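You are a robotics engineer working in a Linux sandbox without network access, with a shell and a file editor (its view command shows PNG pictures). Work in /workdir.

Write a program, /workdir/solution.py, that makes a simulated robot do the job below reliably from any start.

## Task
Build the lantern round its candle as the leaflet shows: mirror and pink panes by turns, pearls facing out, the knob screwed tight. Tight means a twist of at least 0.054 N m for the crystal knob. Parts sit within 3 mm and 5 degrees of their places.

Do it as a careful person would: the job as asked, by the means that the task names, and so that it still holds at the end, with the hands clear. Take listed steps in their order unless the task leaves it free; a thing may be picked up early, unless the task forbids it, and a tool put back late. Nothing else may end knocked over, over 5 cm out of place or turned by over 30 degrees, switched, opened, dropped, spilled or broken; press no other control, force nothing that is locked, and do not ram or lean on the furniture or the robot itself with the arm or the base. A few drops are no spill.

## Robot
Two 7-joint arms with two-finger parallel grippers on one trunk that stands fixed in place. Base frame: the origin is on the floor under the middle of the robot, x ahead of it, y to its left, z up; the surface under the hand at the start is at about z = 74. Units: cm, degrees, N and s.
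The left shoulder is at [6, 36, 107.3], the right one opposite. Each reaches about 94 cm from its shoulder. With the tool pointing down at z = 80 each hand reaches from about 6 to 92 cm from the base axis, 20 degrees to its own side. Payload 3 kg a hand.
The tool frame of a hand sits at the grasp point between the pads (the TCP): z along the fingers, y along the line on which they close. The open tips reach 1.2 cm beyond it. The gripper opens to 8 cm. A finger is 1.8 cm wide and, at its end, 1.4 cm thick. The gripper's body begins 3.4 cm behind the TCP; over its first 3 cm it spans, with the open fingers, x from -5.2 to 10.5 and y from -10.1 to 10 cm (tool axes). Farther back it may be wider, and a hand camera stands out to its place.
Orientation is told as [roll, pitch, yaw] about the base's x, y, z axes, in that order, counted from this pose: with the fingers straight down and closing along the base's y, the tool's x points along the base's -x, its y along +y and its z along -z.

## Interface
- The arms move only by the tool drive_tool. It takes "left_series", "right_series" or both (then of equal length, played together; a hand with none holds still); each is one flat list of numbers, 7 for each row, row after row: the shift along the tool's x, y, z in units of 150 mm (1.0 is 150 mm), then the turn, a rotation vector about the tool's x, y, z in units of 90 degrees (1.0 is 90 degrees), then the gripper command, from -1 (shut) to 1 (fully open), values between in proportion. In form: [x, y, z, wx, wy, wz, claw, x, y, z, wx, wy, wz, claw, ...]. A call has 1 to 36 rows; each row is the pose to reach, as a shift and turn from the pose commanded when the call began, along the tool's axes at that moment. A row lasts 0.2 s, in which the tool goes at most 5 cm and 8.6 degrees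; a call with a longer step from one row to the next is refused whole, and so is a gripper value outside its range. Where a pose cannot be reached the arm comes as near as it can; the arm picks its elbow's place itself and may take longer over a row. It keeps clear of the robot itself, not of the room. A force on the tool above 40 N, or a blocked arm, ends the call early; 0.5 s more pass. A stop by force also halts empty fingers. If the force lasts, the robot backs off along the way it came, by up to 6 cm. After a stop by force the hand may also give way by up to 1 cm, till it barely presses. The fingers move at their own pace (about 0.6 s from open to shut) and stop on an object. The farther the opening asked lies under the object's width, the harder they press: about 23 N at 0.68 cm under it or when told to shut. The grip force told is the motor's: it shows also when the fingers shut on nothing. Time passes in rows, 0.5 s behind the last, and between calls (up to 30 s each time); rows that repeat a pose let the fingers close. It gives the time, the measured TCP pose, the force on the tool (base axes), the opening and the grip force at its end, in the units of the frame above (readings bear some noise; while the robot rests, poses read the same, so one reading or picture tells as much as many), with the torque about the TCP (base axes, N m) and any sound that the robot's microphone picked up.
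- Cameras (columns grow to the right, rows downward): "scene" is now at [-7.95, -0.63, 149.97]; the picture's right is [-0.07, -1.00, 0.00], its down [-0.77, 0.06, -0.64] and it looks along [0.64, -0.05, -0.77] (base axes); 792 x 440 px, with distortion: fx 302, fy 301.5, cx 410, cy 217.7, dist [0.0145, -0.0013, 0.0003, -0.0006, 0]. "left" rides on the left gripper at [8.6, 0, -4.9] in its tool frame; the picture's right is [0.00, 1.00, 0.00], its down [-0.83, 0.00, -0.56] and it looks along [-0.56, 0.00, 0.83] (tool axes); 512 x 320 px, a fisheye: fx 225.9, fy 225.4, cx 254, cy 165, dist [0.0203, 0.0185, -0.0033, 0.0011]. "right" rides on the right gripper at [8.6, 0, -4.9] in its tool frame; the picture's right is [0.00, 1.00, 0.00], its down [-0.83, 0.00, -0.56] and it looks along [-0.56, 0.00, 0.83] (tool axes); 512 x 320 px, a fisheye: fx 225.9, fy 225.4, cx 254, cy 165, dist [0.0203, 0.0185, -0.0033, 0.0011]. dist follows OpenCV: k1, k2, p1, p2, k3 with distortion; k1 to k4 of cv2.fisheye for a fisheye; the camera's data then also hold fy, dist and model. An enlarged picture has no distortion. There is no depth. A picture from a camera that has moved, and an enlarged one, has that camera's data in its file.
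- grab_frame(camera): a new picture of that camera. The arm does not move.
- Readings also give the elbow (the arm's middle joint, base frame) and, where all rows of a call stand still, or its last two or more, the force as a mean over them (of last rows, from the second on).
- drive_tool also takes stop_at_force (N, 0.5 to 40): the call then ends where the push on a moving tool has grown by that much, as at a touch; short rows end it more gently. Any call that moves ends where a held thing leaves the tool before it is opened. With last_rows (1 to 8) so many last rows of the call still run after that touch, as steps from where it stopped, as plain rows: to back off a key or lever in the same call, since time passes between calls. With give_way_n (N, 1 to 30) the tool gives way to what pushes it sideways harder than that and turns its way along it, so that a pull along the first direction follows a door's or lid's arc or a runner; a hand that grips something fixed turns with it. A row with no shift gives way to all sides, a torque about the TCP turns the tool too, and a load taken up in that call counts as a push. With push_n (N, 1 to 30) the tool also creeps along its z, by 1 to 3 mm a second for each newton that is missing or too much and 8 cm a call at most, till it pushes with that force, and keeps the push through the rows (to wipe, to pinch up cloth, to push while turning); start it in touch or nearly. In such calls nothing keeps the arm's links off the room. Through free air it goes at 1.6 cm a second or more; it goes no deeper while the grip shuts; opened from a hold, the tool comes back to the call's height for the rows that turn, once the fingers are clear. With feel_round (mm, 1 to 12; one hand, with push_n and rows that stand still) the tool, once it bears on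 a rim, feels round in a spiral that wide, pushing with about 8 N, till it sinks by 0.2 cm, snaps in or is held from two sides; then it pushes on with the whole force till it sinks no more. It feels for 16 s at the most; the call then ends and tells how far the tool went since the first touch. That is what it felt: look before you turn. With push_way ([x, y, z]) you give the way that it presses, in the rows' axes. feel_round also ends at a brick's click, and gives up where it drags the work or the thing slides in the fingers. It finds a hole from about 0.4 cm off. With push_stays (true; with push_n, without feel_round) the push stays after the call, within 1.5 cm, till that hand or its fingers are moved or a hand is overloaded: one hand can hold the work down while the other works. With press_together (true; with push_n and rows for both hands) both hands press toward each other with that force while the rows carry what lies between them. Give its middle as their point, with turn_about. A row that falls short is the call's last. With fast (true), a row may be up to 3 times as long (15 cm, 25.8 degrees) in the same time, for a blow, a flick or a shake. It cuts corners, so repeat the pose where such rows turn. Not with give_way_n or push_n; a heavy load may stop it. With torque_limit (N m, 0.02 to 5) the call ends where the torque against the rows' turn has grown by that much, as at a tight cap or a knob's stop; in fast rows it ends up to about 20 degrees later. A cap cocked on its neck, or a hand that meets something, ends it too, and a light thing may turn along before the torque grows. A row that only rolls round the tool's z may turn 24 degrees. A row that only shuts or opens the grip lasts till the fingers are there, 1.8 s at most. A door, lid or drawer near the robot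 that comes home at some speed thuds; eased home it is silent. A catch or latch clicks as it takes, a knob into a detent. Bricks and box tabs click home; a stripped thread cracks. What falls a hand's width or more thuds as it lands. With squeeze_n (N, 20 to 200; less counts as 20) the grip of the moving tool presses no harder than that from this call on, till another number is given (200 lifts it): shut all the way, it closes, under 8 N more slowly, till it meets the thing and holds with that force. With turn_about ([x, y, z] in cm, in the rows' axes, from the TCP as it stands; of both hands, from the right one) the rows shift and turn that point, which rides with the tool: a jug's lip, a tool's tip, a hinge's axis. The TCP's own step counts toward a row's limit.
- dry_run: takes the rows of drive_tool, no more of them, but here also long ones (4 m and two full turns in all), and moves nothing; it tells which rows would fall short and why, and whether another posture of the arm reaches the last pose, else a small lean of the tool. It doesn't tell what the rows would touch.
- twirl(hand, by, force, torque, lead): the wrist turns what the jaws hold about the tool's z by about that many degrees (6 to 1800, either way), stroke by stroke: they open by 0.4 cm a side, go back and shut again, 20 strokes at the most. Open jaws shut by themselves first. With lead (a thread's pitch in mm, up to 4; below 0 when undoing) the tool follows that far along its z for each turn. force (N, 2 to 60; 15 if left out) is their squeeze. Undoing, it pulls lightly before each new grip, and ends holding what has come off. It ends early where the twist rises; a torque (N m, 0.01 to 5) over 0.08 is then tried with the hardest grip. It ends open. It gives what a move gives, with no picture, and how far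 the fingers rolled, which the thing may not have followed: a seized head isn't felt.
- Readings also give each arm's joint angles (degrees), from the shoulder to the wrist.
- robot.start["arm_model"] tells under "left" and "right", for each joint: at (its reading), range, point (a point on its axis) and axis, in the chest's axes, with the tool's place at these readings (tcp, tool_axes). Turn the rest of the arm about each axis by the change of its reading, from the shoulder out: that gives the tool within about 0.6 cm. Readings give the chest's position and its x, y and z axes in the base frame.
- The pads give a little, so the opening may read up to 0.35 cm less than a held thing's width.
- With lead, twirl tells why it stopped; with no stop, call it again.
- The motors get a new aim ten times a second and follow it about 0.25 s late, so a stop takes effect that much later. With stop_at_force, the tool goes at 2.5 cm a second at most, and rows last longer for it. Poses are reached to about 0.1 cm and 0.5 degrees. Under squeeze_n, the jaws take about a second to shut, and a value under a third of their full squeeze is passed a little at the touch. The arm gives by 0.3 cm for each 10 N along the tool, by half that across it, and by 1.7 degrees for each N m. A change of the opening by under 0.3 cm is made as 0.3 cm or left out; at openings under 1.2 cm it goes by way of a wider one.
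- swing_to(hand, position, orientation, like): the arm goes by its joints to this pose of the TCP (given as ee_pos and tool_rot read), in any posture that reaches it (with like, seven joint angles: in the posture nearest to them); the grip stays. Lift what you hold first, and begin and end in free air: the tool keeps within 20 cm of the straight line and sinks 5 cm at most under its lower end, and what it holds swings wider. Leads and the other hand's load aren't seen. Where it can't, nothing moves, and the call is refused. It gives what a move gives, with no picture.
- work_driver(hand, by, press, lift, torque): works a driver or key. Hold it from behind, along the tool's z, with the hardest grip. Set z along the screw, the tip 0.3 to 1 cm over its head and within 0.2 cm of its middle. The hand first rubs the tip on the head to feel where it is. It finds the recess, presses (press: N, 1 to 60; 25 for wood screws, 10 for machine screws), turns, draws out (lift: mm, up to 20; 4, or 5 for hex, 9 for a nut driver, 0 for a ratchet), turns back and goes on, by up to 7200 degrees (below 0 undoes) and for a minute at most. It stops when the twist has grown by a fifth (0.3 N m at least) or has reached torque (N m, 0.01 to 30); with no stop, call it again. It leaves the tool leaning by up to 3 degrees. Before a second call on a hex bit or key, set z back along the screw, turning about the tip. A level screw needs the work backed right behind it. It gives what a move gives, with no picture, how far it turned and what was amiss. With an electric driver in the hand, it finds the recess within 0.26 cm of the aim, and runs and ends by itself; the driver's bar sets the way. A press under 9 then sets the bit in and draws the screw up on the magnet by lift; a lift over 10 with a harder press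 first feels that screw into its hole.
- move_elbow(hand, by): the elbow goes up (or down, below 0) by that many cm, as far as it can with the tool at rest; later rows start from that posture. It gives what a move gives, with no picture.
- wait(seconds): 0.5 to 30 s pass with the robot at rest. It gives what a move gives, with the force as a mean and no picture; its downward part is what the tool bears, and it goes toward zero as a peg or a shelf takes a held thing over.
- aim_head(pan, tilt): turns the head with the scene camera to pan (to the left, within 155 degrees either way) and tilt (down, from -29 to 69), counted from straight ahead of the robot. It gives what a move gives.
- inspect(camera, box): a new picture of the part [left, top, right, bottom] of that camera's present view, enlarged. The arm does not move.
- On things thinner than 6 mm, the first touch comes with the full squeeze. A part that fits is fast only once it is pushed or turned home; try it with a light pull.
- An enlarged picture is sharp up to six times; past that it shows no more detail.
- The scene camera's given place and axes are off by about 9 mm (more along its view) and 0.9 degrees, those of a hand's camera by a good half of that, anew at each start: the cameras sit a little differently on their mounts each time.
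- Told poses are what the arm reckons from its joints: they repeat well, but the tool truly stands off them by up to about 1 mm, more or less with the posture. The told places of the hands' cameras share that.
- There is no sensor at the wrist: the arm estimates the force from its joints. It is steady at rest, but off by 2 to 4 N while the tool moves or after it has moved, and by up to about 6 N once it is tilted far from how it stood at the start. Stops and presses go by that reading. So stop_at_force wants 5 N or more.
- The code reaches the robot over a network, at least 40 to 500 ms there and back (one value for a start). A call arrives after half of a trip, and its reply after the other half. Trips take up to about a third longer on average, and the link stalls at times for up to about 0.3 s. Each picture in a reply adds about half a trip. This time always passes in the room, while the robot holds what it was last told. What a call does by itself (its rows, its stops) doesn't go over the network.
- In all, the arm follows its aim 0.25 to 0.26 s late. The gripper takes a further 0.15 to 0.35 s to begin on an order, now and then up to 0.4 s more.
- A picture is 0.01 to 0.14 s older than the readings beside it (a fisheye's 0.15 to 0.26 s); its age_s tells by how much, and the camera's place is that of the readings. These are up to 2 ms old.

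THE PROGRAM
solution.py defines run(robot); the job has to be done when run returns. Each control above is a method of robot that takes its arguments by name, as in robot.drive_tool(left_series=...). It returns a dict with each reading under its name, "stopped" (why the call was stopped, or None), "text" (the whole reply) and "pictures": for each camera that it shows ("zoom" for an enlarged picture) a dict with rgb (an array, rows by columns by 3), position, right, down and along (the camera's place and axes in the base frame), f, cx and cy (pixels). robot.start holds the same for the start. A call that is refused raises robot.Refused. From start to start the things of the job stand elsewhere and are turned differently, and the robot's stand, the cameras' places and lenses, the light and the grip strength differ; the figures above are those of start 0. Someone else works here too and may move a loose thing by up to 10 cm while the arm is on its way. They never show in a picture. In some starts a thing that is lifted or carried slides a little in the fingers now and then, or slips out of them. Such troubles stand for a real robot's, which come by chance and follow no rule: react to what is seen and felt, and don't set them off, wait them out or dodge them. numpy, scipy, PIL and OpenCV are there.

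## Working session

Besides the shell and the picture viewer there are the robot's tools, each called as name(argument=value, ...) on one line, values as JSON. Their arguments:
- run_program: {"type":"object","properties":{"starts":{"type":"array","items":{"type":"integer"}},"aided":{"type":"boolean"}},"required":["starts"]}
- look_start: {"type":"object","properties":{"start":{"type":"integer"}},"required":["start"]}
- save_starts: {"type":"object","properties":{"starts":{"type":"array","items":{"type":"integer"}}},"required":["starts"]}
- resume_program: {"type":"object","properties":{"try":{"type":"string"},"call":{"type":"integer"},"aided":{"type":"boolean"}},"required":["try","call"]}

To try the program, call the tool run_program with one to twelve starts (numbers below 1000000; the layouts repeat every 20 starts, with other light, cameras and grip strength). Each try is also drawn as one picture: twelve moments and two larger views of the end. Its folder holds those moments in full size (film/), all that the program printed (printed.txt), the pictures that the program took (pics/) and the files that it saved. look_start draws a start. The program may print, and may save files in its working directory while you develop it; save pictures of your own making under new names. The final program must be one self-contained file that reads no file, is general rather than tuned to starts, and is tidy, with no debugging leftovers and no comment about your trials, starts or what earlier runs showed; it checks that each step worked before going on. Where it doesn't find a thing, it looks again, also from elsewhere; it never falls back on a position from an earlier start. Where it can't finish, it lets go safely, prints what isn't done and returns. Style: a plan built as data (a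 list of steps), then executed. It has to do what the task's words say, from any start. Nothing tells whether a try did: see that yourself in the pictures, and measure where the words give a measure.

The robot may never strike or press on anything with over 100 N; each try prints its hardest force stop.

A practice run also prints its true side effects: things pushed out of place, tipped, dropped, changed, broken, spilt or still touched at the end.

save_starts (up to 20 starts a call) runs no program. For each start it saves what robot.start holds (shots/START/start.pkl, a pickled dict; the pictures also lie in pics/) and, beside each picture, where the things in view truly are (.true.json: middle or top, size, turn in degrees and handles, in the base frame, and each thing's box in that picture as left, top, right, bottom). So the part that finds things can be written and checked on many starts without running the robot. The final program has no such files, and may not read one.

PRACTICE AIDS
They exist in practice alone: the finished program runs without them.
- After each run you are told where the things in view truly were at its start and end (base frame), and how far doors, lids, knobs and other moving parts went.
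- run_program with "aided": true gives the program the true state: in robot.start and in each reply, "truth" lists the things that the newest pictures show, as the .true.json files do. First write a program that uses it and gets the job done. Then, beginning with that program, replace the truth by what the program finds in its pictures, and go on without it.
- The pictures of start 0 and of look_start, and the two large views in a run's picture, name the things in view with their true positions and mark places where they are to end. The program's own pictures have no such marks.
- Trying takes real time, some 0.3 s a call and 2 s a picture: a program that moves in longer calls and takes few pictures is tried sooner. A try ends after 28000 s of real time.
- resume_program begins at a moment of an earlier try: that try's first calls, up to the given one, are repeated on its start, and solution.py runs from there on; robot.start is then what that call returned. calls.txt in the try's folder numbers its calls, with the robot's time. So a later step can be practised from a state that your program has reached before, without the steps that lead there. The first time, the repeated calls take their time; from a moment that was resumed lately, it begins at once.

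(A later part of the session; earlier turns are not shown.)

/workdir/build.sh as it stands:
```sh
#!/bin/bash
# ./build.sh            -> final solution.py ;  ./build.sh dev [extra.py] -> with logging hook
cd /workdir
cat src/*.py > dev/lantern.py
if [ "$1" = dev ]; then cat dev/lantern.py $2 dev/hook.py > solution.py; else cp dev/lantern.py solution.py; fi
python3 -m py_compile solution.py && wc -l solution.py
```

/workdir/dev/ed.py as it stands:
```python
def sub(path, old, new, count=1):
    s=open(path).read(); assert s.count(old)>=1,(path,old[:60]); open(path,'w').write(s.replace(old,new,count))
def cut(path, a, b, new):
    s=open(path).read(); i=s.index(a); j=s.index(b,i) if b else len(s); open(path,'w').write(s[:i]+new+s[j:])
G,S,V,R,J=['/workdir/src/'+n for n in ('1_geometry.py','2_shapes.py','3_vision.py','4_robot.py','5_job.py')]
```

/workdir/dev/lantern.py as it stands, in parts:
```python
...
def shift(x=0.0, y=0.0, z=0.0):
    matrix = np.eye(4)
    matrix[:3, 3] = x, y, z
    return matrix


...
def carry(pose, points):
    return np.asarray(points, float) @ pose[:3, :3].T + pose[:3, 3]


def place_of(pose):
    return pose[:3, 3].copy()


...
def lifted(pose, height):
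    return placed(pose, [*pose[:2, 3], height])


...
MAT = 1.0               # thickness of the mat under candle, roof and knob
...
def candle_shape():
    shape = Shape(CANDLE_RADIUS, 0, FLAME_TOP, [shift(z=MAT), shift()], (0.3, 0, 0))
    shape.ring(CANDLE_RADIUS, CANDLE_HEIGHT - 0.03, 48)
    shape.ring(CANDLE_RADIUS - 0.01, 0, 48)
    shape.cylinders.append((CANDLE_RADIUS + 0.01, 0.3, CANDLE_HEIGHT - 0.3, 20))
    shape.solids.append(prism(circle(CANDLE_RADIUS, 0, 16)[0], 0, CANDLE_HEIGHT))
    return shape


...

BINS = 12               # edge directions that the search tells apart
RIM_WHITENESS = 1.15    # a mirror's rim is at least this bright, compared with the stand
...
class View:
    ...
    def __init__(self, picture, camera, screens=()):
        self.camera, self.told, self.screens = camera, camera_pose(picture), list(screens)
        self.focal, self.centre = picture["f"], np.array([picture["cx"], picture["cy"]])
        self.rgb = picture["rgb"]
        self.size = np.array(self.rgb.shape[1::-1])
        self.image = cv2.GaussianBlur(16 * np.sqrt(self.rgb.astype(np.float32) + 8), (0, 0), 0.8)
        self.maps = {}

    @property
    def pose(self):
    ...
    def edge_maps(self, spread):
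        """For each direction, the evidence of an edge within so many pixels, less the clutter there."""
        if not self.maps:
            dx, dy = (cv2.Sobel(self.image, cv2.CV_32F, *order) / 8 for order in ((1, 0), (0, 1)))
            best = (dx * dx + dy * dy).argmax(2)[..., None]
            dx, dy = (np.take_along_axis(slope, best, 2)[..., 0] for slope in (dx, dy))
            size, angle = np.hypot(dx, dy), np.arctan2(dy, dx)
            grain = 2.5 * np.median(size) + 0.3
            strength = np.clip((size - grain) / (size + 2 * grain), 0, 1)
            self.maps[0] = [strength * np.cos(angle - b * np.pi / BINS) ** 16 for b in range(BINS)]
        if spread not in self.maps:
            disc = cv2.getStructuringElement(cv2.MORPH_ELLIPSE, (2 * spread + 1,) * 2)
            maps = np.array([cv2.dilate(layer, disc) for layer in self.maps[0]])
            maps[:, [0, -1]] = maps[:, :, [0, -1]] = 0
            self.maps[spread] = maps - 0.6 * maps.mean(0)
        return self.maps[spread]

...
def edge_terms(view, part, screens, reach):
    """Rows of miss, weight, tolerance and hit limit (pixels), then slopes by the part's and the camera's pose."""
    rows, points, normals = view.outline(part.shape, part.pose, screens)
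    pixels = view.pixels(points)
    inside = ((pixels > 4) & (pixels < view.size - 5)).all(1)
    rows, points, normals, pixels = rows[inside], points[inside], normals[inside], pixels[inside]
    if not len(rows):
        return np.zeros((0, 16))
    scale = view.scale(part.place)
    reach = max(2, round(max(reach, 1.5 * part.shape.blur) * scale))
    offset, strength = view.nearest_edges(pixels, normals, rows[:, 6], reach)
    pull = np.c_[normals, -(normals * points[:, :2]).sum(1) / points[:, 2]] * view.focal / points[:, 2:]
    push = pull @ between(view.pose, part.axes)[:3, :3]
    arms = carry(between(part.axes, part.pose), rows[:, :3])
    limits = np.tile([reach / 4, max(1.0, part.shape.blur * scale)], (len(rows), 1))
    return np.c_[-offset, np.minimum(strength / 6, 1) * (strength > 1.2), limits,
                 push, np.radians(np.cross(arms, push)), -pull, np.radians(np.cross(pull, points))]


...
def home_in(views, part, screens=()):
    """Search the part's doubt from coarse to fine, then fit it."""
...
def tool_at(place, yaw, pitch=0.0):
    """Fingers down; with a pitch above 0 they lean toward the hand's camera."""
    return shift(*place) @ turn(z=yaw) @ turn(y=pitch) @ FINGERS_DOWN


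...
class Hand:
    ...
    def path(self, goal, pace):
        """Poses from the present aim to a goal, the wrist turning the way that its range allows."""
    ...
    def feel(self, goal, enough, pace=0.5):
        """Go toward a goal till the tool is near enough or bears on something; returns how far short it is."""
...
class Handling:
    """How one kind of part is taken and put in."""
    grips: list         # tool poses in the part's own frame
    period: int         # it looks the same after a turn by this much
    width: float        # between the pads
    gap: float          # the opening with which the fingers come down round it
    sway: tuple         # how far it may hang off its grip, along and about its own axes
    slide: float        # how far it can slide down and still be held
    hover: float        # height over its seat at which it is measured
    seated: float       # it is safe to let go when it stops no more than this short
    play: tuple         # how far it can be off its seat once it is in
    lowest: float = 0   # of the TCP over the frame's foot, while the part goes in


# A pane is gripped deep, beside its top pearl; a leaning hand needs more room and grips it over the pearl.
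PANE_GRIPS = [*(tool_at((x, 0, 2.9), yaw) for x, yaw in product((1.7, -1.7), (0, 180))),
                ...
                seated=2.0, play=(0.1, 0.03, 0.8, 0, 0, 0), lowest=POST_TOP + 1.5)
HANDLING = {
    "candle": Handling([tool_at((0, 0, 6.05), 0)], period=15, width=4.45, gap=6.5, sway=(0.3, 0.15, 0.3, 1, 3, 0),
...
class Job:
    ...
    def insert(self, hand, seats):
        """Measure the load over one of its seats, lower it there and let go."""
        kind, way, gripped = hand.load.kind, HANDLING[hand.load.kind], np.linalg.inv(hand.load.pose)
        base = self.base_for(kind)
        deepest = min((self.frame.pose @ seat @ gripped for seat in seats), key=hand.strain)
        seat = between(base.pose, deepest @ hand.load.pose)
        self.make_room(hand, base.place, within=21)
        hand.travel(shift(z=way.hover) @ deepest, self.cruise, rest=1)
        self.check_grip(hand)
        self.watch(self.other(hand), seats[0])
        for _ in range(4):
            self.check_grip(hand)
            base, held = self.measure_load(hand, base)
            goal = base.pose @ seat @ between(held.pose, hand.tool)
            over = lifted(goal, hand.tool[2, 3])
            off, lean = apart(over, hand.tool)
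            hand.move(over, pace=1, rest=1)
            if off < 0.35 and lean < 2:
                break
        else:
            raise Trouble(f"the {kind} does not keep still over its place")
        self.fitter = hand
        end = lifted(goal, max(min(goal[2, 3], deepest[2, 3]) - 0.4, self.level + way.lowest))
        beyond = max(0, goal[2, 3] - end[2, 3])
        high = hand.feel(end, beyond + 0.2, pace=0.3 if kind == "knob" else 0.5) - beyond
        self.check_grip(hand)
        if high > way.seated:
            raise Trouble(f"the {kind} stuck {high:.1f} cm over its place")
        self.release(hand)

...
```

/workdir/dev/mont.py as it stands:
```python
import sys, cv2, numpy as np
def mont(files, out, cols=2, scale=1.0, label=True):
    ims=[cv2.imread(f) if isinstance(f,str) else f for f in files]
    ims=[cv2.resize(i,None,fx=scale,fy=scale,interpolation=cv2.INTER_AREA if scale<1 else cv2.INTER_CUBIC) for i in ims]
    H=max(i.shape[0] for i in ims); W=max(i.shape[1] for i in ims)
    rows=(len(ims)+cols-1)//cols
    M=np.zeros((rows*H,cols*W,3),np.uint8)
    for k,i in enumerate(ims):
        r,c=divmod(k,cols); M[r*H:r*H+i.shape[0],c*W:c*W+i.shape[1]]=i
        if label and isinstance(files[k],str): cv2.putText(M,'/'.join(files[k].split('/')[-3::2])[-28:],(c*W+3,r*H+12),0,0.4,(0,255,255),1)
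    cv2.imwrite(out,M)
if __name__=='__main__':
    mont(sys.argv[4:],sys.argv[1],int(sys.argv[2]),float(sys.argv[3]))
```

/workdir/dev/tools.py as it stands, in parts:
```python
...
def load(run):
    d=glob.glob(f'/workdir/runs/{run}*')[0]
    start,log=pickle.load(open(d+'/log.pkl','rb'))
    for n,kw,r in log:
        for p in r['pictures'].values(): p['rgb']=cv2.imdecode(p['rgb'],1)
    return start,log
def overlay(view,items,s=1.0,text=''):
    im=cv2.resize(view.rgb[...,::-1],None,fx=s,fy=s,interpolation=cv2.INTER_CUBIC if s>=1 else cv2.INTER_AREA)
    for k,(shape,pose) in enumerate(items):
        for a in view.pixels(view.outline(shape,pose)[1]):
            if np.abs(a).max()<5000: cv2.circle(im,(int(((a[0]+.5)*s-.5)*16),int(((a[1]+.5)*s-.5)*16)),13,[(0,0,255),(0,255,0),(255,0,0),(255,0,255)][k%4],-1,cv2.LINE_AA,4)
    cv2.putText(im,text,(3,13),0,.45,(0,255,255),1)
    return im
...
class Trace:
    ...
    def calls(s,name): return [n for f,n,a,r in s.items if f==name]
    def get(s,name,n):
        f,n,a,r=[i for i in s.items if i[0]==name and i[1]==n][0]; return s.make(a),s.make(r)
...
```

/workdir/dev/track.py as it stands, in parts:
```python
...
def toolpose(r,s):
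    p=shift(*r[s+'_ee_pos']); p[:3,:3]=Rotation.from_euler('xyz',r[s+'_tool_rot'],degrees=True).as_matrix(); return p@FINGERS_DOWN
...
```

```bash
cd /workdir && grep -h "fit_pair\|feel\|^  [a-z]" runs/016_start68/out.txt | cut -c1-190; for s in 61 62 63 64 65 66 67 69 70; do grep -h "fit_pair.*pink" runs/016_start$s/out.txt | sed 's/.*| /'$s' /' ; done; python3 - <<'E'
import sys; sys.path.insert(0,'/workdir/dev')
from tools import *
from track import toolpose
st,log=pickle.load(open('/workdir/runs/016_start68/log.pkl','rb'))
for i,(n,kw,r) in enumerate(log[105:165],106):
    if 'left_ee_pos' in r and r['left_finger_force']>8:
        t=toolpose(r,'left'); o=min([o for o in r['truth'] if 'pink' in o['name']],key=lambda o:np.linalg.norm(place_of(t)-o['centre']))
        print(i,n,r['time_s'],place_of(t),r['left_tool_rot'],carry(np.linalg.inv(t),o['centre']),o['tilt'],r['left_opening'],r['left_finger_force'])
E
```

```text
   [85] feel left x1 short 0.04 (enough 0.30) at [63.79 16.9  82.84] t 152.5
   [97] fit_pair 1.3s: frame 0.85/1123 err -0.10 -0.12 0.11 yaw 0.0 tilt 0.0/0 | mirror pane 0.86/311 err -0.04 -0.09 0.07 yaw -0.1 tilt 0.2/0
   [99] feel left x1 short 0.11 (enough 0.20) at [63.39 -8.1  85.72] t 180.4
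   [108] fit_pair 1.2s: frame 0.85/1100 err -0.07 -0.10 0.13 yaw 0.0 tilt 0.0/0 | mirror pane 0.89/254 err -0.03 -0.06 0.13 yaw 0.0 tilt 0.0/0
   [116] feel left x1 short 0.09 (enough 0.30) at [62.25  5.72 82.87] t 203.8
   [129] fit_pair 1.5s: frame 0.86/1105 err -0.06 -0.11 0.11 yaw 0.0 tilt 0.0/0 | pink pane 0.55/506 err -0.32 -0.38 0.02 yaw 1.1 tilt 2.5/14
   [136] fit_pair 1.5s: frame 0.86/1141 err -0.05 -0.08 0.13 yaw 0.0 tilt 0.0/0 | pink pane 0.57/509 err -0.30 -0.27 0.06 yaw 1.2 tilt 2.2/12
   [144] fit_pair 1.3s: frame 0.86/1133 err -0.05 -0.11 0.13 yaw 0.0 tilt 0.0/0 | pink pane 0.57/554 err -0.19 -0.21 -1.64 yaw -0.9 tilt 6.9/10
   [151] fit_pair 1.5s: frame 0.87/1130 err -0.06 -0.13 0.12 yaw 0.0 tilt 0.0/0 | pink pane 0.56/510 err -0.48 -0.54 0.02 yaw 0.9 tilt 1.4/17
  slide a pink pane into side 0: the pink pane does not keep still over its place
   [163] fit_pair 1.5s: frame 0.87/1143 err -0.05 -0.12 0.11 yaw 0.0 tilt 0.0/0 | pink pane 0.56/484 err -0.03 -0.08 0.17 yaw 0.0 tilt 3.8/14
   [170] fit_pair 1.4s: frame 0.86/1156 err -0.06 -0.08 0.13 yaw 0.0 tilt 0.0/0 | pink pane 0.53/549 err -0.13 -0.23 -1.64 yaw 0.1 tilt 4.6/11
   [177] fit_pair 1.4s: frame 0.86/1166 err -0.05 -0.11 0.13 yaw 0.0 tilt 0.0/0 | pink pane 0.63/483 err -0.10 -0.04 0.17 yaw 1.0 tilt 7.4/15
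   [184] fit_pair 1.4s: frame 0.87/1199 err -0.05 -0.10 0.12 yaw 0.0 tilt 0.0/0 | pink pane 0.49/524 err -0.59 -0.59 0.40 yaw 1.2 tilt 6.3/8
  slide a pink pane into side 0: the pink pane does not hang in the fingers as it should
   [194] fit_pair 1.5s: frame 0.87/1117 err -0.05 -0.10 0.14 yaw 0.0 tilt 0.0/0 | pink pane 0.49/526 err -0.08 -0.11 -1.59 yaw 0.1 tilt 0.8/14
  slide a pink pane into side 0: the pink pane does not hang in the fingers as it should
   [205] fit_pair 1.5s: frame 0.85/1118 err -0.07 -0.12 0.13 yaw 0.0 tilt 0.0/0 | pink pane 0.54/504 err -0.39 -0.40 0.08 yaw 1.8 tilt 1.4/14
   [208] feel left x2 short 7.51 (enough 0.20) at [ 63.12 -10.1   93.14] t 326.2
  slide a pink pane into side 0: the pink pane stuck 7.5 cm over its place
   [218] fit_pair 1.5s: frame 0.86/1139 err -0.05 -0.12 0.11 yaw -0.0 tilt 0.0/0 | pink pane 0.56/499 err -0.28 -0.39 0.12 yaw 1.1 tilt 1.9/14
   [221] feel left x2 short 7.47 (enough 0.20) at [ 63.06 -10.16  93.1 ] t 344.6
  slide a pink pane into side 0: the pink pane stuck 7.5 cm over its place
   [226] feel left x2 short 3.24 (enough 0.50) at [62.23  5.76 85.79] t 355.5
61 pink pane 0.85/454 err 0.02 0.05 0.00 yaw 0.5 tilt 0.4/0
61 pink pane 0.77/303 err -0.04 0.07 0.05 yaw -0.2 tilt 0.0/0
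62 pink pane 0.86/450 err 0.08 0.05 0.03 yaw -1.2 tilt 0.3/0
62 pink pane 0.80/313 err 0.11 -0.03 0.08 yaw 0.2 tilt 0.0/0
63 pink pane 0.90/451 err 0.09 0.02 0.11 yaw 0.3 tilt 0.3/0
63 pink pane 0.80/293 err 0.17 0.01 0.08 yaw 0.9 tilt 0.0/0
64 pink pane 0.91/486 err 0.03 -0.03 0.05 yaw 0.4 tilt 0.2/0
64 pink pane 0.71/379 err 0.07 -0.04 0.06 yaw -0.3 tilt 0.0/0
65 pink pane 0.80/482 err -0.01 0.05 0.16 yaw 0.2 tilt 0.3/0
65 pink pane 0.76/357 err -0.03 -0.02 0.09 yaw 0.2 tilt 0.0/0
66 pink pane 0.85/494 err -0.08 0.04 0.05 yaw 0.2 tilt 0.2/0
66 pink pane 0.63/355 err -0.03 -0.01 0.04 yaw -0.0 tilt 0.0/0
67 pink pane 0.82/491 err 0.01 -0.02 0.17 yaw 0.6 tilt 0.6/0
67 pink pane 0.70/345 err 0.10 0.04 0.09 yaw 0.8 tilt 0.0/0
69 pink pane 0.85/493 err 0.04 0.12 0.12 yaw 0.1 tilt 0.4/0
69 pink pane 0.71/282 err 0.07 0.16 0.06 yaw -0.3 tilt 0.0/0
70 pink pane 0.78/446 err 0.04 0.19 0.11 yaw -1.3 tilt 0.3/0
70 pink pane 0.71/293 err 0.07 0.10 0.14 yaw 0.5 tilt 0.0/0
117 drive_tool 205.8 [62.22  5.73 82.85] [0.1, 0.0, -97.8] [ 1.76 -0.17  2.95] 0 0.27 26.7
118 drive_tool 207.0 [62.17  5.67 85.82] [-0.1, 0.0, -97.8] [ 1.11 -0.22  4.22] 14 0.27 25.5
119 drive_tool 208.8 [62.19  5.77 98.13] [-0.1, 0.1, -97.7] [ 1.1  -0.23  4.23] 14 0.27 26.1
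120 drive_tool 213.6 [ 62.81 -10.08  98.11] [0.1, -0.1, 47.7] [ 1.17 -0.24  4.21] 14 0.27 25.9
121 drive_tool 214.9 [ 62.83 -10.06  97.27] [0.1, -0.1, 48.2] [ 1.13 -0.16  4.17] 14 0.27 25.9
122 drive_tool 217.5 [ 62.84 -10.05  97.27] [0.1, -0.1, 48.2] [ 1.14 -0.16  4.17] 14 0.27 25.6
123 wait 218.9 [ 62.82 -10.08  97.27] [0.1, -0.1, 48.2] [ 1.11 -0.16  4.17] 14 0.27 25.6
124 wait 220.2 [ 62.82 -10.08  97.27] [0.1, -0.1, 48.2] [ 1.11 -0.16  4.17] 14 0.27 25.9
126 wait 222.1 [ 62.82 -10.08  97.27] [0.1, -0.1, 48.2] [ 1.11 -0.16  4.17] 14 0.27 26.4
128 wait 224.0 [ 62.82 -10.08  97.27] [0.1, -0.1, 48.2] [ 1.11 -0.16  4.17] 14 0.27 26.1
130 drive_tool 227.3 [ 63.06 -10.13  97.3 ] [0.6, 2.5, 47.3] [ 1.12 -0.21  4.15] 12 0.27 25.7
131 wait 228.7 [ 63.07 -10.11  97.3 ] [0.5, 2.4, 47.3] [ 1.15 -0.21  4.15] 12 0.27 26.4
133 wait 230.7 [ 63.06 -10.11  97.3 ] [0.6, 2.4, 47.3] [ 1.14 -0.22  4.15] 12 0.27 25.9
135 wait 232.6 [ 63.06 -10.11  97.3 ] [0.6, 2.4, 47.3] [ 1.14 -0.22  4.15] 12 0.27 25.9
137 drive_tool 235.9 [63.17 -9.93 97.27] [0.8, 4.6, 47.4] [ 1.12 -0.21  4.17] 10 0.27 26.0
138 wait 237.3 [63.14 -9.96 97.27] [0.7, 4.5, 47.3] [ 1.15 -0.13  4.17] 10 0.27 25.9
139 wait 238.7 [63.14 -9.96 97.27] [0.7, 4.5, 47.3] [ 1.15 -0.13  4.17] 10 0.27 25.9
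141 wait 240.6 [63.14 -9.96 97.27] [0.7, 4.5, 47.3] [ 1.15 -0.13  4.17] 10 0.27 25.9
143 wait 242.5 [63.14 -9.96 97.27] [0.7, 4.5, 47.3] [ 1.15 -0.13  4.17] 10 0.27 25.6
145 drive_tool 246.0 [ 62.58 -10.58  97.33] [0.1, -2.4, 49.2] [ 1.11 -0.18  4.19] 17 0.27 26.3
146 wait 247.4 [ 62.59 -10.57  97.31] [0.1, -2.3, 49.2] [ 1.12 -0.18  4.17] 17 0.27 25.6
148 wait 249.3 [ 62.59 -10.57  97.31] [0.1, -2.3, 49.2] [ 1.12 -0.18  4.17] 17 0.27 26.4
150 wait 251.2 [ 62.59 -10.57  97.31] [0.1, -2.3, 49.2] [ 1.12 -0.18  4.17] 17 0.27 25.7
152 drive_tool 254.6 [ 62.92 -10.2   97.28] [0.6, -3.7, 47.4] [ 1.07 -0.21  4.22] 18 0.27 25.9
153 drive_tool 255.7 [ 62.93 -10.23  98.13] [0.6, -3.7, 47.3] [ 1.13 -0.25  4.16] 18 0.27 26.1
154 drive_tool 256.9 [ 62.88 -10.12  98.09] [0.3, 0.1, 48.2] [ 1.18 -0.17  4.19] 14 0.27 26.1
155 drive_tool 258.1 [ 62.9  -10.11  97.27] [0.2, 0.0, 48.2] [ 1.14 -0.23  4.17] 14 0.27 26.0
156 drive_tool 259.6 [ 62.91 -10.06  97.25] [0.2, 0.0, 48.2] [ 1.11 -0.19  4.25] 14 0.27 26.1
157 wait 261.0 [ 62.89 -10.1   97.27] [0.3, 0.0, 48.2] [ 1.21 -0.17  4.27] 14 0.27 25.8
158 wait 262.4 [ 62.88 -10.11  97.27] [0.3, 0.0, 48.2] [ 1.19 -0.18  4.27] 14 0.27 26.2
160 wait 264.3 [ 62.89 -10.11  97.27] [0.3, 0.0, 48.2] [ 1.2  -0.17  4.27] 14 0.27 26.7
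162 wait 266.2 [ 62.89 -10.11  97.27] [0.3, 0.0, 48.2] [ 1.2  -0.17  4.27] 14 0.27 25.6
164 drive_tool 269.5 [ 62.81 -10.19  97.33] [0.1, 3.6, 48.1] [ 1.11 -0.15  4.21] 11 0.27 26.1
165 wait 270.9 [ 62.82 -10.19  97.33] [0.0, 3.6, 48.1] [ 1.11 -0.13  4.21] 11 0.27 26.1
```

```bash
cd /workdir && python3 - <<'E'
import sys; sys.path.insert(0,'/workdir/dev')
from tools import *
from track import toolpose
for run,a,b,k in (('015_start50',147,152,'mirror'),('015_start52',154,158,'mirror'),('012_start27',62,70,'pink'),('015_start59',214,220,'pink'),('013_start33',301,305,'pink'),('012_start25',31,35,'mirror'),('012_start26',69,73,'pink')):
    st,log=pickle.load(open(f'/workdir/runs/{run}/log.pkl','rb')); print(run)
    for i,(n,kw,r) in enumerate(log[a-1:b],a):
        if 'left_ee_pos' in r:
            t=toolpose(r,'left'); o=min([o for o in r['truth'] if k in o['name']],key=lambda o:np.linalg.norm(place_of(t)-o['centre']))
            print(' ',i,n,len(kw.get('left_series',[]))//7,r['time_s'],place_of(t),carry(np.linalg.inv(t),o['centre']),o['tilt'],r['left_opening'],r['left_finger_force'],(r['stopped'] or '')[:20])
E
```

```text
015_start50
  147 drive_tool 8 223.9 [56.06 25.2  83.7 ] [-0.01 -0.06  3.8 ] 0 2.45 0.1 
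  148 drive_tool 3 225.6 [56.08 25.2  83.7 ] [-0.01 -0.19  3.8 ] 0 0.25 31.1 
  149 drive_tool 2 226.6 [56.05 25.24 86.67] [-0.05 -0.14  3.87] 0 0.25 31.1 
  150 drive_tool 3 227.8 [56.12 25.17 98.11] [ 0.02 -0.11  6.31] 1 0.2 30.9 
  151 drive_tool 12 229.4 [55.29 10.13 98.01] [-9.94 -3.15 17.48] 0 0.0 23.8 stopped in row 6 (le
  152 drive_tool 3 231.0 [55.31 10.09 97.98] [-9.91 -3.08 17.46] 0 1.4 0.0 
015_start52
  154 drive_tool 3 240.9 [48.32 13.54 83.56] [-0.03 -0.21  3.66] 0 0.25 41.9 
  155 drive_tool 2 241.9 [48.27 13.54 86.54] [-0.03 -0.16  3.64] 0 0.25 42.3 
  156 drive_tool 3 243.2 [48.23 13.58 98.02] [ 0.03 -0.22  3.62] 0 0.25 42.4 
  157 drive_tool 12 245.5 [ 52.36 -10.82  97.83] [-7.04  0.44 17.33] 0 0.0 28.7 stopped in row 8 (le
  158 drive_tool 3 247.2 [ 52.35 -10.82  97.86] [-7.05  0.45 17.36] 0 1.4 0.0 
012_start27
  62 drive_tool 7 117.4 [40.31 22.71 84.23] [-0.04  0.15  4.33] 0 2.44 0.1 
  63 drive_tool 3 119.0 [40.31 22.71 84.23] [-0.04  0.15  4.33] 0 0.26 35.3 
  64 drive_tool 2 120.0 [40.3  22.75 87.24] [-0.1   0.17  6.34] 0 0.18 34.7 
  65 drive_tool 3 121.2 [40.3  22.7  98.11] [-0.05  0.16  6.31] 1 0.18 34.8 
  66 drive_tool 21 126.1 [52.95  2.53 98.  ] [-0.05  0.13  6.3 ] 0 0.18 35.3 
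  67 drive_tool 4 127.6 [55.26 -1.29 97.96] [-0.03  0.18  6.26] 0 0.18 34.7 
  68 drive_tool 3 129.0 [55.28 -1.34 94.8 ] [-0.03  0.27  6.3 ] 1 0.18 35.0 
  69 drive_tool 21 133.2 [55.39 -1.31 86.83] [-0.11  0.2   6.33] 0 0.18 35.2 stopped in row 18 (l
  70 drive_tool 3 134.7 [55.32 -1.3  86.81] [0.   0.21 6.31] 0 1.38 0.1 
015_start59
  214 drive_tool 8 331.5 [66.99 25.9  83.72] [-0.09 -0.12  3.82] 0 2.46 0.0 
  215 drive_tool 3 333.2 [66.99 25.94 83.72] [-0.1  -0.23  3.82] 0 0.26 25.9 
  216 drive_tool 2 334.3 [66.97 25.95 86.62] [-0.12 -0.21  5.42] 0 0.23 25.6 
  217 drive_tool 3 335.5 [66.99 25.92 98.13] [-0.09 -0.2   5.43] 0 0.23 26.2 
  218 drive_tool 20 340.2 [69.64  6.5  97.86] [-0.17 -0.16  5.76] 0 0.23 25.6 
  219 wait 0 341.4 [69.64  6.5  97.86] [-0.16 -0.16  5.76] 0 0.23 25.9 
013_start33
  301 drive_tool 8 496.3 [67.71 22.14 83.54] [-0.03 -0.1   3.64] 0 2.54 0.0 
  302 drive_tool 3 498.1 [67.74 22.15 83.55] [-0.04 -0.14  3.65] 0 0.27 26.9 
  303 drive_tool 2 499.3 [67.71 22.15 86.52] [-0.05 -0.1   5.02] 0 0.3 0.5 
  304 drive_tool 4 500.9 [67.71 22.22 99.97] [-0.02 -0.09  4.97] 0 0.24 27.4 
  305 drive_tool 12 504.1 [ 69.1    9.4  100.06] [ 0.03 -0.22  4.96] 0 0.24 27.1 
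012_start25
  31 drive_tool 7 60.1 [55.08 25.81 84.16] [-0.02 -0.21  4.26] 0 2.46 0.0 
  32 drive_tool 3 61.7 [55.08 25.8  84.17] [-0.01 -0.21  4.27] 0 0.26 25.5 
  33 drive_tool 2 62.9 [55.04 25.81 87.2 ] [ 0.01 -0.26  7.3 ] 2 0.0 20.1 stopped in row 2 (le
  34 drive_tool 4 64.2 [55.01 25.79 99.94] [ 0.02 -0.23 20.04] 2 0.0 19.2 
  35 drive_tool 0 65.0 [55.   25.78 99.97] [ 0.02 -0.21 20.07] 2 0.0 19.4 
012_start26
  69 drive_tool 7 138.5 [57.3  30.51 84.16] [-0.1  -0.3   4.26] 0 2.53 0.1 
  70 drive_tool 3 140.1 [57.3  30.51 84.14] [-0.1  -0.19  4.24] 0 0.24 44.9 
  71 drive_tool 2 141.1 [57.3  30.56 87.21] [-0.05 -0.19  5.11] 0 0.31 0.3 
  72 drive_tool 3 142.2 [57.24 30.47 97.98] [-0.06 -0.23  5.18] 0 0.22 44.8 
  73 drive_tool 14 145.6 [69.   12.34 97.95] [-0.06 -0.16  5.35] 1 0.2 45.0 
```

```bash
cd /workdir && python3 - <<'E'
import sys; sys.path.insert(0,'dev')
from ed import *
sub(J,'''    lowest: float = 0   # of the TCP over the frame's foot, while the part goes in
''','')
cut(J,'# A pane is gripped deep','HANDLING = {','''PANE = Handling([tool_at((0, 0, 3.65), yaw, pitch) for yaw, pitch in product((0, 180), (0, 14, -14))],
                period=360, width=0.3, gap=2.5, sway=(0.3, 0.1, 0.3, 1, 5, 1), slide=2.8, hover=13.5, seated=2.2,
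                play=(0.1, 0.03, 0.8, 0, 0, 0))
''')
sub(J,'''        end = lifted(goal, max(min(goal[2, 3], deepest[2, 3]) - 0.4, self.level + way.lowest))
        beyond = max(0, goal[2, 3] - end[2, 3])
        high = hand.feel(end, beyond + 0.2, pace=0.3 if kind == "knob" else 0.5) - beyond
''','''        beyond = max(0, goal[2, 3] - deepest[2, 3]) + 0.4
        high = hand.feel(shift(z=-beyond) @ goal, beyond + 0.2, pace=0.3 if kind == "knob" else 0.5) - beyond
''')
sub(J,'it is safe to let go when it stops no more than this short','it is safe to let go when it stops no higher than this over its seat')
E
./build.sh dev dev/trace.py
grep -n "\[43[5-9]\]\|\[44[0-9]\]" runs/015_start57/out.txt | cut -c1-170; python3 dev/summary.py 014 015 | grep -v "^01" | cut -c1-170
```

```text
1474 solution.py
123:   [435] identify 1.0s: knob 0.95/131 err -0.13 0.07 0.30 yaw 0.0 tilt 0.0/0
124:   [439] home_in 0.3s: knob 0.56/85 err -1.42 10.21 0.90 yaw 151.0 tilt 0.0/80
125:   [443] home_in 0.3s: knob 0.71/83 err -0.90 10.17 0.90 yaw 151.0 tilt 0.0/80
126:   [446] home_in 0.2s: knob 0.68/84 err -1.13 9.94 0.90 yaw 151.0 tilt 0.0/80
127:   [448] feel right x1 short 0.08 (enough 0.30) at [ 48.97 -24.23  77.62] t 745.3
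home_in candle             n 21 share 0.26 (015/60:71) base 0.26 xy 0.12/4.75 (015/60:71) z 0.16/0.27 (015/50:66) tilt 0.0/0.0
home_in frame              n215 share 0.65 (014/45:48) base 0.65 xy 0.52/2.08 (015/59:17) z 0.34/1.63 (015/59:27) tilt 0.3/1.1
home_in knob               n 37 share 0.56 (015/57:439) base 0.56 xy 0.18/10.31 (015/57:439) z 0.24/0.90 (015/57:439) tilt 0.0/80.0
home_in roof               n 23 share 0.22 (015/47:329) base 0.22 xy 0.16/6.91 (015/47:329) z 0.13/0.44 (015/47:329) tilt 0.1/3.2
home_in stand              n156 share 0.68 (015/48:127) base 0.68 xy 0.10/0.29 (014/56:121) z 0.04/0.18 (015/60:132) tilt 0.0/0.0
identify candle            n 21 share 0.78 (014/51:65) base 0.78 xy 0.13/0.40 (015/60:82) z 0.16/0.27 (015/50:62) tilt 0.0/0.0
identify frame             n 43 share 0.56 (014/45:38) base 0.56 xy 0.51/1.83 (015/59:14) z 0.34/1.30 (015/59:14) tilt 0.1/0.9
identify knob              n 33 share 0.84 (014/54:344) base 0.84 xy 0.15/0.39 (015/60:457) z 0.21/0.47 (014/54:344) tilt 0.0/0.2
identify roof              n 15 share 0.83 (014/54:307) base 0.83 xy 0.17/0.28 (015/60:359) z 0.13/0.23 (015/48:358) tilt 0.2/0.5
identify stand             n 51 share 0.80 (014/42:107) base 0.80 xy 0.11/0.22 (015/48:118) z 0.04/0.15 (015/48:289) tilt 0.0/0.0
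pair candle hover          n 19 share 0.83 (014/42:85) base 0.76 xy 0.06/0.11 (014/44:84) z 0.09/0.13 (014/42:85) tilt 0.3/0.5
pair candle seat           n 19 share 0.74 (015/59:95) base 0.77 xy 0.06/0.11 (014/45:95) z 0.05/0.12 (015/60:112) tilt 0.2/0.6
pair knob hover            n 76 share 0.86 (014/51:361) base 0.79 xy 0.03/0.12 (015/47:445) z 0.07/0.11 (015/59:471) tilt 0.9/9.6
pair knob seat             n 14 share 0.89 (015/48:478) base 0.80 xy 0.01/0.07 (014/56:377) z 0.10/0.10 (014/45:401) tilt 0.0/3.9
pair mirror pane hover     n 55 share 0.77 (014/42:163) base 0.80 xy 0.06/0.14 (015/55:192) z 0.03/1.83 (015/48:145) tilt 0.3/0.9
pair mirror pane seat      n 55 share 0.68 (015/55:145) base 0.82 xy 0.06/0.24 (015/57:207) z 0.01/0.04 (014/42:174) tilt 0.3/1.6
pair pink pane hover       n 61 share 0.51 (015/55:248) base 0.79 xy 0.05/0.59 (015/55:221) z 0.04/1.86 (015/46:227) tilt 0.5/3.2
pair pink pane seat        n 46 share 0.55 (014/51:263) base 0.82 xy 0.07/0.59 (015/55:261) z 0.03/0.50 (015/55:261) tilt 0.4/1.4
pair roof hover            n 16 share 0.79 (014/54:324) base 0.65 xy 0.07/0.11 (014/45:345) z 0.02/0.07 (015/57:364) tilt 0.3/0.7
pair roof seat             n  6 share 0.80 (014/54:335) base 0.53 xy 0.06/0.28 (014/43:349) z 0.05/0.08 (014/51:334) tilt 0.1/0.2
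```

```bash
cd /workdir && grep -h "home_in.*: knob" runs/01[45]*/out.txt | awk '{print $5}' | cut -d/ -f1 | sort | tr '\n' ' '; echo; grep -h "home_in.*: roof" runs/01[45]*/out.txt | awk '{print $5}' | cut -d/ -f1 | sort | tr '\n' ' ';echo; grep -h "home_in.*: candle" runs/01[45]*/out.txt | awk '{print $5}' | cut -d/ -f1 | sort | tr '\n' ' '; echo; grep -h "fit_pair.*| knob" runs/01[45]*/out.txt | sed 's/.*| knob //' | cut -d/ -f1 | sort | head -8| tr '\n' ' '; python3 - <<'E'
import sys; sys.path.insert(0,'/workdir/dev')
from tools import *
T=Trace('015_start57'); ims=[]
for n in (439,443):
    a,r=T.get('home_in',n); ims.append(overlay(a[0][0],[(r.shape,r.pose)]))
mont(ims,'/workdir/m.png',2,0.8)
E
```

```text
0.56 0.65 0.68 0.71 0.79 0.80 0.88 0.89 0.89 0.89 0.90 0.91 0.92 0.92 0.93 0.94 0.94 0.94 0.94 0.95 0.95 0.95 0.96 0.97 0.97 0.98 0.98 0.98 0.98 0.98 0.99 1.00 1.00 1.00 1.00 1.00 1.00 
0.22 0.74 0.80 0.82 0.83 0.84 0.85 0.85 0.85 0.85 0.85 0.86 0.86 0.88 0.88 0.90 0.90 0.91 0.91 0.92 0.93 0.93 0.93 
0.26 0.58 0.62 0.65 0.72 0.77 0.78 0.80 0.80 0.80 0.83 0.83 0.84 0.85 0.85 0.86 0.86 0.88 0.88 0.88 0.90 
0.86 0.88 0.88 0.89 0.89 0.89 0.90 0.90 
```

View /workdir/m.png

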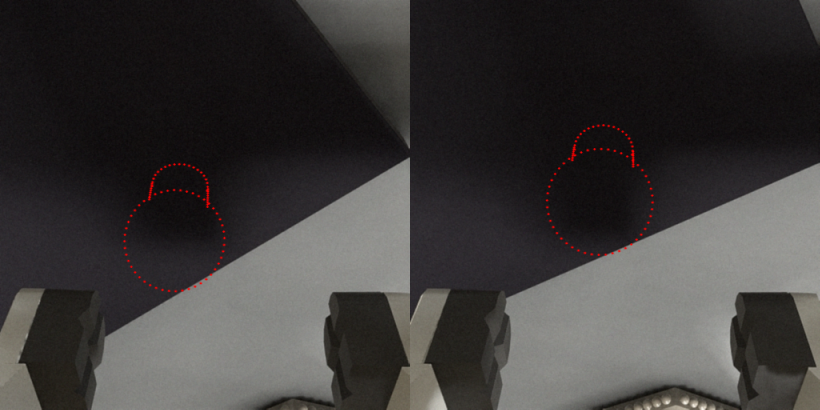

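```bash
cd /workdir && python3 - <<'E'
import sys; sys.path.insert(0,'/workdir/dev')
from tools import *
ims=[]
import re
for d in sorted(glob.glob('/workdir/runs/01[45]*')):
    for l in open(d+'/out.txt'):
        m=re.match(r'   \[(\d+)\] home_in .*: (candle|knob) (0\.\d\d)',l)
        if m and 0.5<float(m[3])<(0.66 if m[2]=='candle' else 0.8) and 'start57' not in d:
            T=Trace(d.split('/')[-1]); a,r=T.get('home_in',int(m[1])); ims.append(overlay(a[0][0],[(r.shape,r.pose)],text=d[-6:]+' '+m[3])); print(d,l.strip())
mont(ims,'/workdir/m.png',3,0.75)
E
```

```text
/workdir/runs/014_start54 [348] home_in 0.3s: knob 0.65/88 err 0.66 0.91 -0.47 yaw 0.0 tilt 0.0/0
/workdir/runs/015_start48 [68] home_in 0.2s: candle 0.58/111 err 0.08 -0.07 0.26 yaw 0.0 tilt 0.0/0
/workdir/runs/015_start50 [66] home_in 0.2s: candle 0.65/112 err 0.10 -0.07 0.27 yaw 0.0 tilt 0.0/0
/workdir/runs/015_start55 [69] home_in 0.2s: candle 0.62/112 err 0.03 -0.02 0.05 yaw 0.0 tilt 0.0/0
/workdir/runs/015_start60 [461] home_in 0.3s: knob 0.79/82 err -0.05 0.11 0.18 yaw 0.0 tilt 0.0/0
```

View /workdir/m.png

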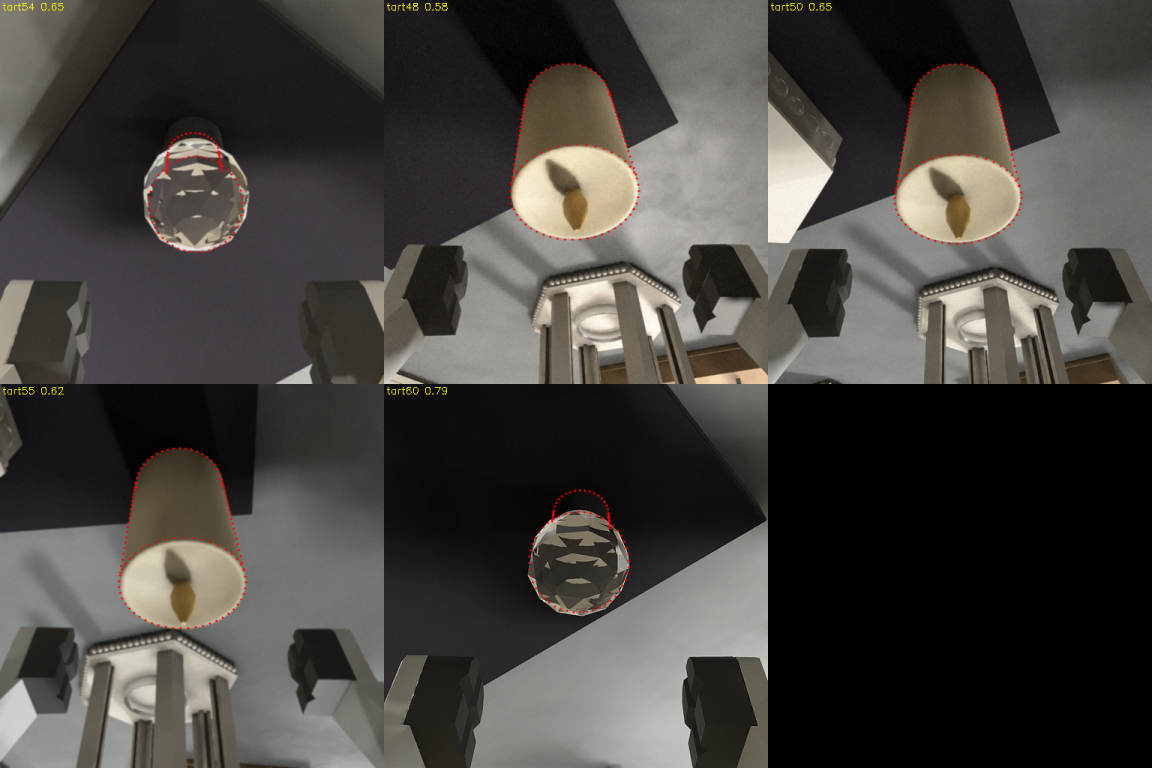

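```bash
cd /workdir && python3 dev/replay.py 014,015 home_in candle,knob,roof && python3 - <<'E'
import sys; sys.path.insert(0,'dev')
from ed import *
sub(S,'[shift(z=MAT), shift()], (0.3, 0, 0))','[shift(z=MAT), shift()], (0.3, 0, 0), blur=0.07)')
sub(V,'''        self.maps = {}

''','''        dx, dy = (cv2.Sobel(self.image, cv2.CV_32F, *order) / 8 for order in ((1, 0), (0, 1)))
        best = (dx * dx + dy * dy).argmax(2)[..., None]
        dx, dy = (np.take_along_axis(slope, best, 2)[..., 0] for slope in (dx, dy))
        self.steepness, self.angle = np.hypot(dx, dy), np.arctan2(dy, dx)
        self.grain = 2.5 * np.median(self.steepness) + 0.3      # slopes below this may be mere noise
        self.maps = {}

''')
cut(V,'''            dx, dy = (cv2.Sobel(self.image, cv2.CV_32F, *order) / 8 for order in ((1, 0), (0, 1)))
            best''','        if spread not in self.maps:','''            strength = np.clip((self.steepness - self.grain) / (self.steepness + 2 * self.grain), 0, 1)
            self.maps[0] = [strength * np.cos(self.angle - b * np.pi / BINS) ** 16 for b in range(BINS)]
''')
sub(V,'(strength > 1.2)','(strength > GRAIN * view.grain)')
sub(V,'BINS = 12 ','GRAIN = 0.6\nBINS = 12 ')
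E
./build.sh dev dev/trace.py; cat > /tmp/g.py <<'E'
import sys,os; sys.path.insert(0,'/workdir/dev')
from tools import *
import lantern
T=Trace('015_start57')
for g in (0.3,0.45,0.6,0.8):
    lantern.GRAIN=g; out=[]
    for n in (439,443,446):
        a,r=T.get('home_in',n); out.append((round(float(a[0][0].grain),2),round(float(lantern.home_in(*a).share),2)))
    print(g,out)
for run in ('015_start46','015_start48','015_start50','015_start53','014_start43','014_start56'):
    T=Trace(run); G=[]
    for n in T.calls('fit_pair')[::3]: G+=[v.grain for v in T.get('fit_pair',n)[0][0]]
    print(run,np.percentile(G,[0,50,100]))
E
python3 /tmp/g.py
```

```text
home_in candle         n 21 share 0.26 (015/60:71) xy 0.12/4.75 (015/60:71) z 0.16/0.27 (015/50:66) n>0.6: 0 tilt 0.0/0.0
home_in knob           n 37 share 0.56 (015/57:439) xy 0.16/10.31 (015/57:439) z 0.22/0.90 (015/57:439) n>0.6: 3 tilt 0.0/80.0
home_in roof           n 23 share 0.22 (015/47:329) xy 0.16/6.90 (015/47:329) z 0.13/0.44 (015/47:329) n>0.6: 0 tilt 0.1/3.2
1475 solution.py
0.3 [(3.53, 0.65), (3.5, 0.82), (3.51, 0.74)]
0.45 [(3.53, 0.34), (3.5, 0.53), (3.51, 0.44)]
0.6 [(3.53, 0.18), (3.5, 0.2), (3.51, 0.21)]
0.8 [(3.53, 0.12), (3.5, 0.08), (3.51, 0.11)]
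015_start46 [1.65 2.77 3.03]
015_start48 [1.9  2.29 3.37]
015_start50 [2.47 2.62 2.9 ]
015_start53 [1.47 1.88 2.42]
014_start43 [1.31 1.92 2.91]
014_start56 [1.41 2.15 2.83]
```

```bash
cd /workdir && sed -i '/^GRAIN = 0.6$/d; s/(strength > GRAIN \* view.grain)/(strength > 0.6 * view.grain)/' src/3_vision.py && ./build.sh dev dev/trace.py && time python3 dev/replay.py 015 home_in,identify,fit_pair
```

```text
1474 solution.py
fit_pair candle        n 24 share 0.83 (015/46:97) xy 0.06/0.11 (015/48:107) z 0.07/0.14 (015/47:85) n>0.6: 0 tilt 0.2/1.0
fit_pair knob          n 49 share 0.83 (015/53:436) xy 0.02/0.12 (015/47:493) z 0.09/0.11 (015/59:471) n>0.6: 0 tilt 0.0/2.7
fit_pair mirror pane   n 68 share 0.69 (015/55:145) xy 0.06/0.24 (015/57:207) z 0.01/1.84 (015/48:145) n>0.6: 1 tilt 0.3/1.6
fit_pair pink pane     n 65 share 0.47 (015/55:221) xy 0.07/0.59 (015/55:261) z 0.04/1.85 (015/46:296) n>0.6: 4 tilt 0.4/2.7
fit_pair roof          n 10 share 0.77 (015/48:377) xy 0.05/0.09 (015/59:364) z 0.03/0.07 (015/57:364) n>0.6: 0 tilt 0.3/0.5
home_in candle         n 14 share 0.28 (015/60:71) xy 0.12/4.75 (015/60:71) z 0.17/0.27 (015/50:66) n>0.6: 0 tilt 0.0/0.0
home_in frame          n120 share 0.77 (015/59:51) xy 0.53/2.08 (015/59:17) z 0.30/1.63 (015/59:27) n>0.6: 19 tilt 0.3/1.0
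home_in knob           n 25 share 0.18 (015/57:439) xy 0.18/10.29 (015/57:439) z 0.22/0.90 (015/57:439) n>0.6: 3 tilt 0.0/80.0
home_in roof           n 17 share 0.20 (015/47:329) xy 0.17/6.89 (015/47:329) z 0.13/0.44 (015/47:329) n>0.6: 0 tilt 0.1/3.2
home_in stand          n102 share 0.67 (015/48:127) xy 0.11/0.26 (015/48:252) z 0.03/0.18 (015/60:132) n>0.6: 0 tilt 0.0/0.0
identify candle        n 14 share 0.98 (015/49:65) xy 0.11/0.39 (015/60:82) z 0.16/0.27 (015/50:62) n>0.6: 0 tilt 0.0/0.0
identify frame         n 24 share 0.79 (015/47:14) xy 0.52/1.84 (015/59:14) z 0.31/1.30 (015/59:14) n>0.6: 3 tilt 0.3/0.9
identify knob          n 23 share 0.87 (015/47:427) xy 0.14/0.40 (015/60:457) z 0.21/0.33 (015/57:512) n>0.6: 0 tilt 0.0/0.0
identify roof          n  9 share 0.81 (015/49:346) xy 0.15/0.29 (015/60:359) z 0.13/0.23 (015/48:358) n>0.6: 0 tilt 0.1/0.2
identify stand         n 38 share 0.81 (015/50:102) xy 0.10/0.22 (015/48:118) z 0.04/0.15 (015/60:310) n>0.6: 0 tilt 0.0/0.0
real	4m44.286s
user	8m39.511s
sys	0m3.178s
```

```bash
cd /workdir && python3 - <<'E'
import pickle,glob,collections,numpy as np
C=collections.Counter(); big=[]
for d in sorted(glob.glob('runs/01[3456]*')):
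    st,log=pickle.load(open(d+'/log.pkl','rb'))
    for i in range(1,len(log)-1):
        for s in ('left','right'):
            a,b,c=log[i-1][2],log[i][2],log[i+1][2]
            if all(s+'_opening' in x for x in (a,b,c)) and a[s+'_opening']>2 and 0.1<b[s+'_opening']<0.5:
                dd=round(c[s+'_opening']-b[s+'_opening'],2); C[dd]+=1
                if abs(dd)>0.015: big.append((d[-11:],i+2,dd))
print(sorted(C.items()),big)
E
```

```text
[(-0.03, 1), (0.0, 178), (0.03, 1)] [('013_start33', 303, 0.03), ('015_start59', 216, -0.03)]
```

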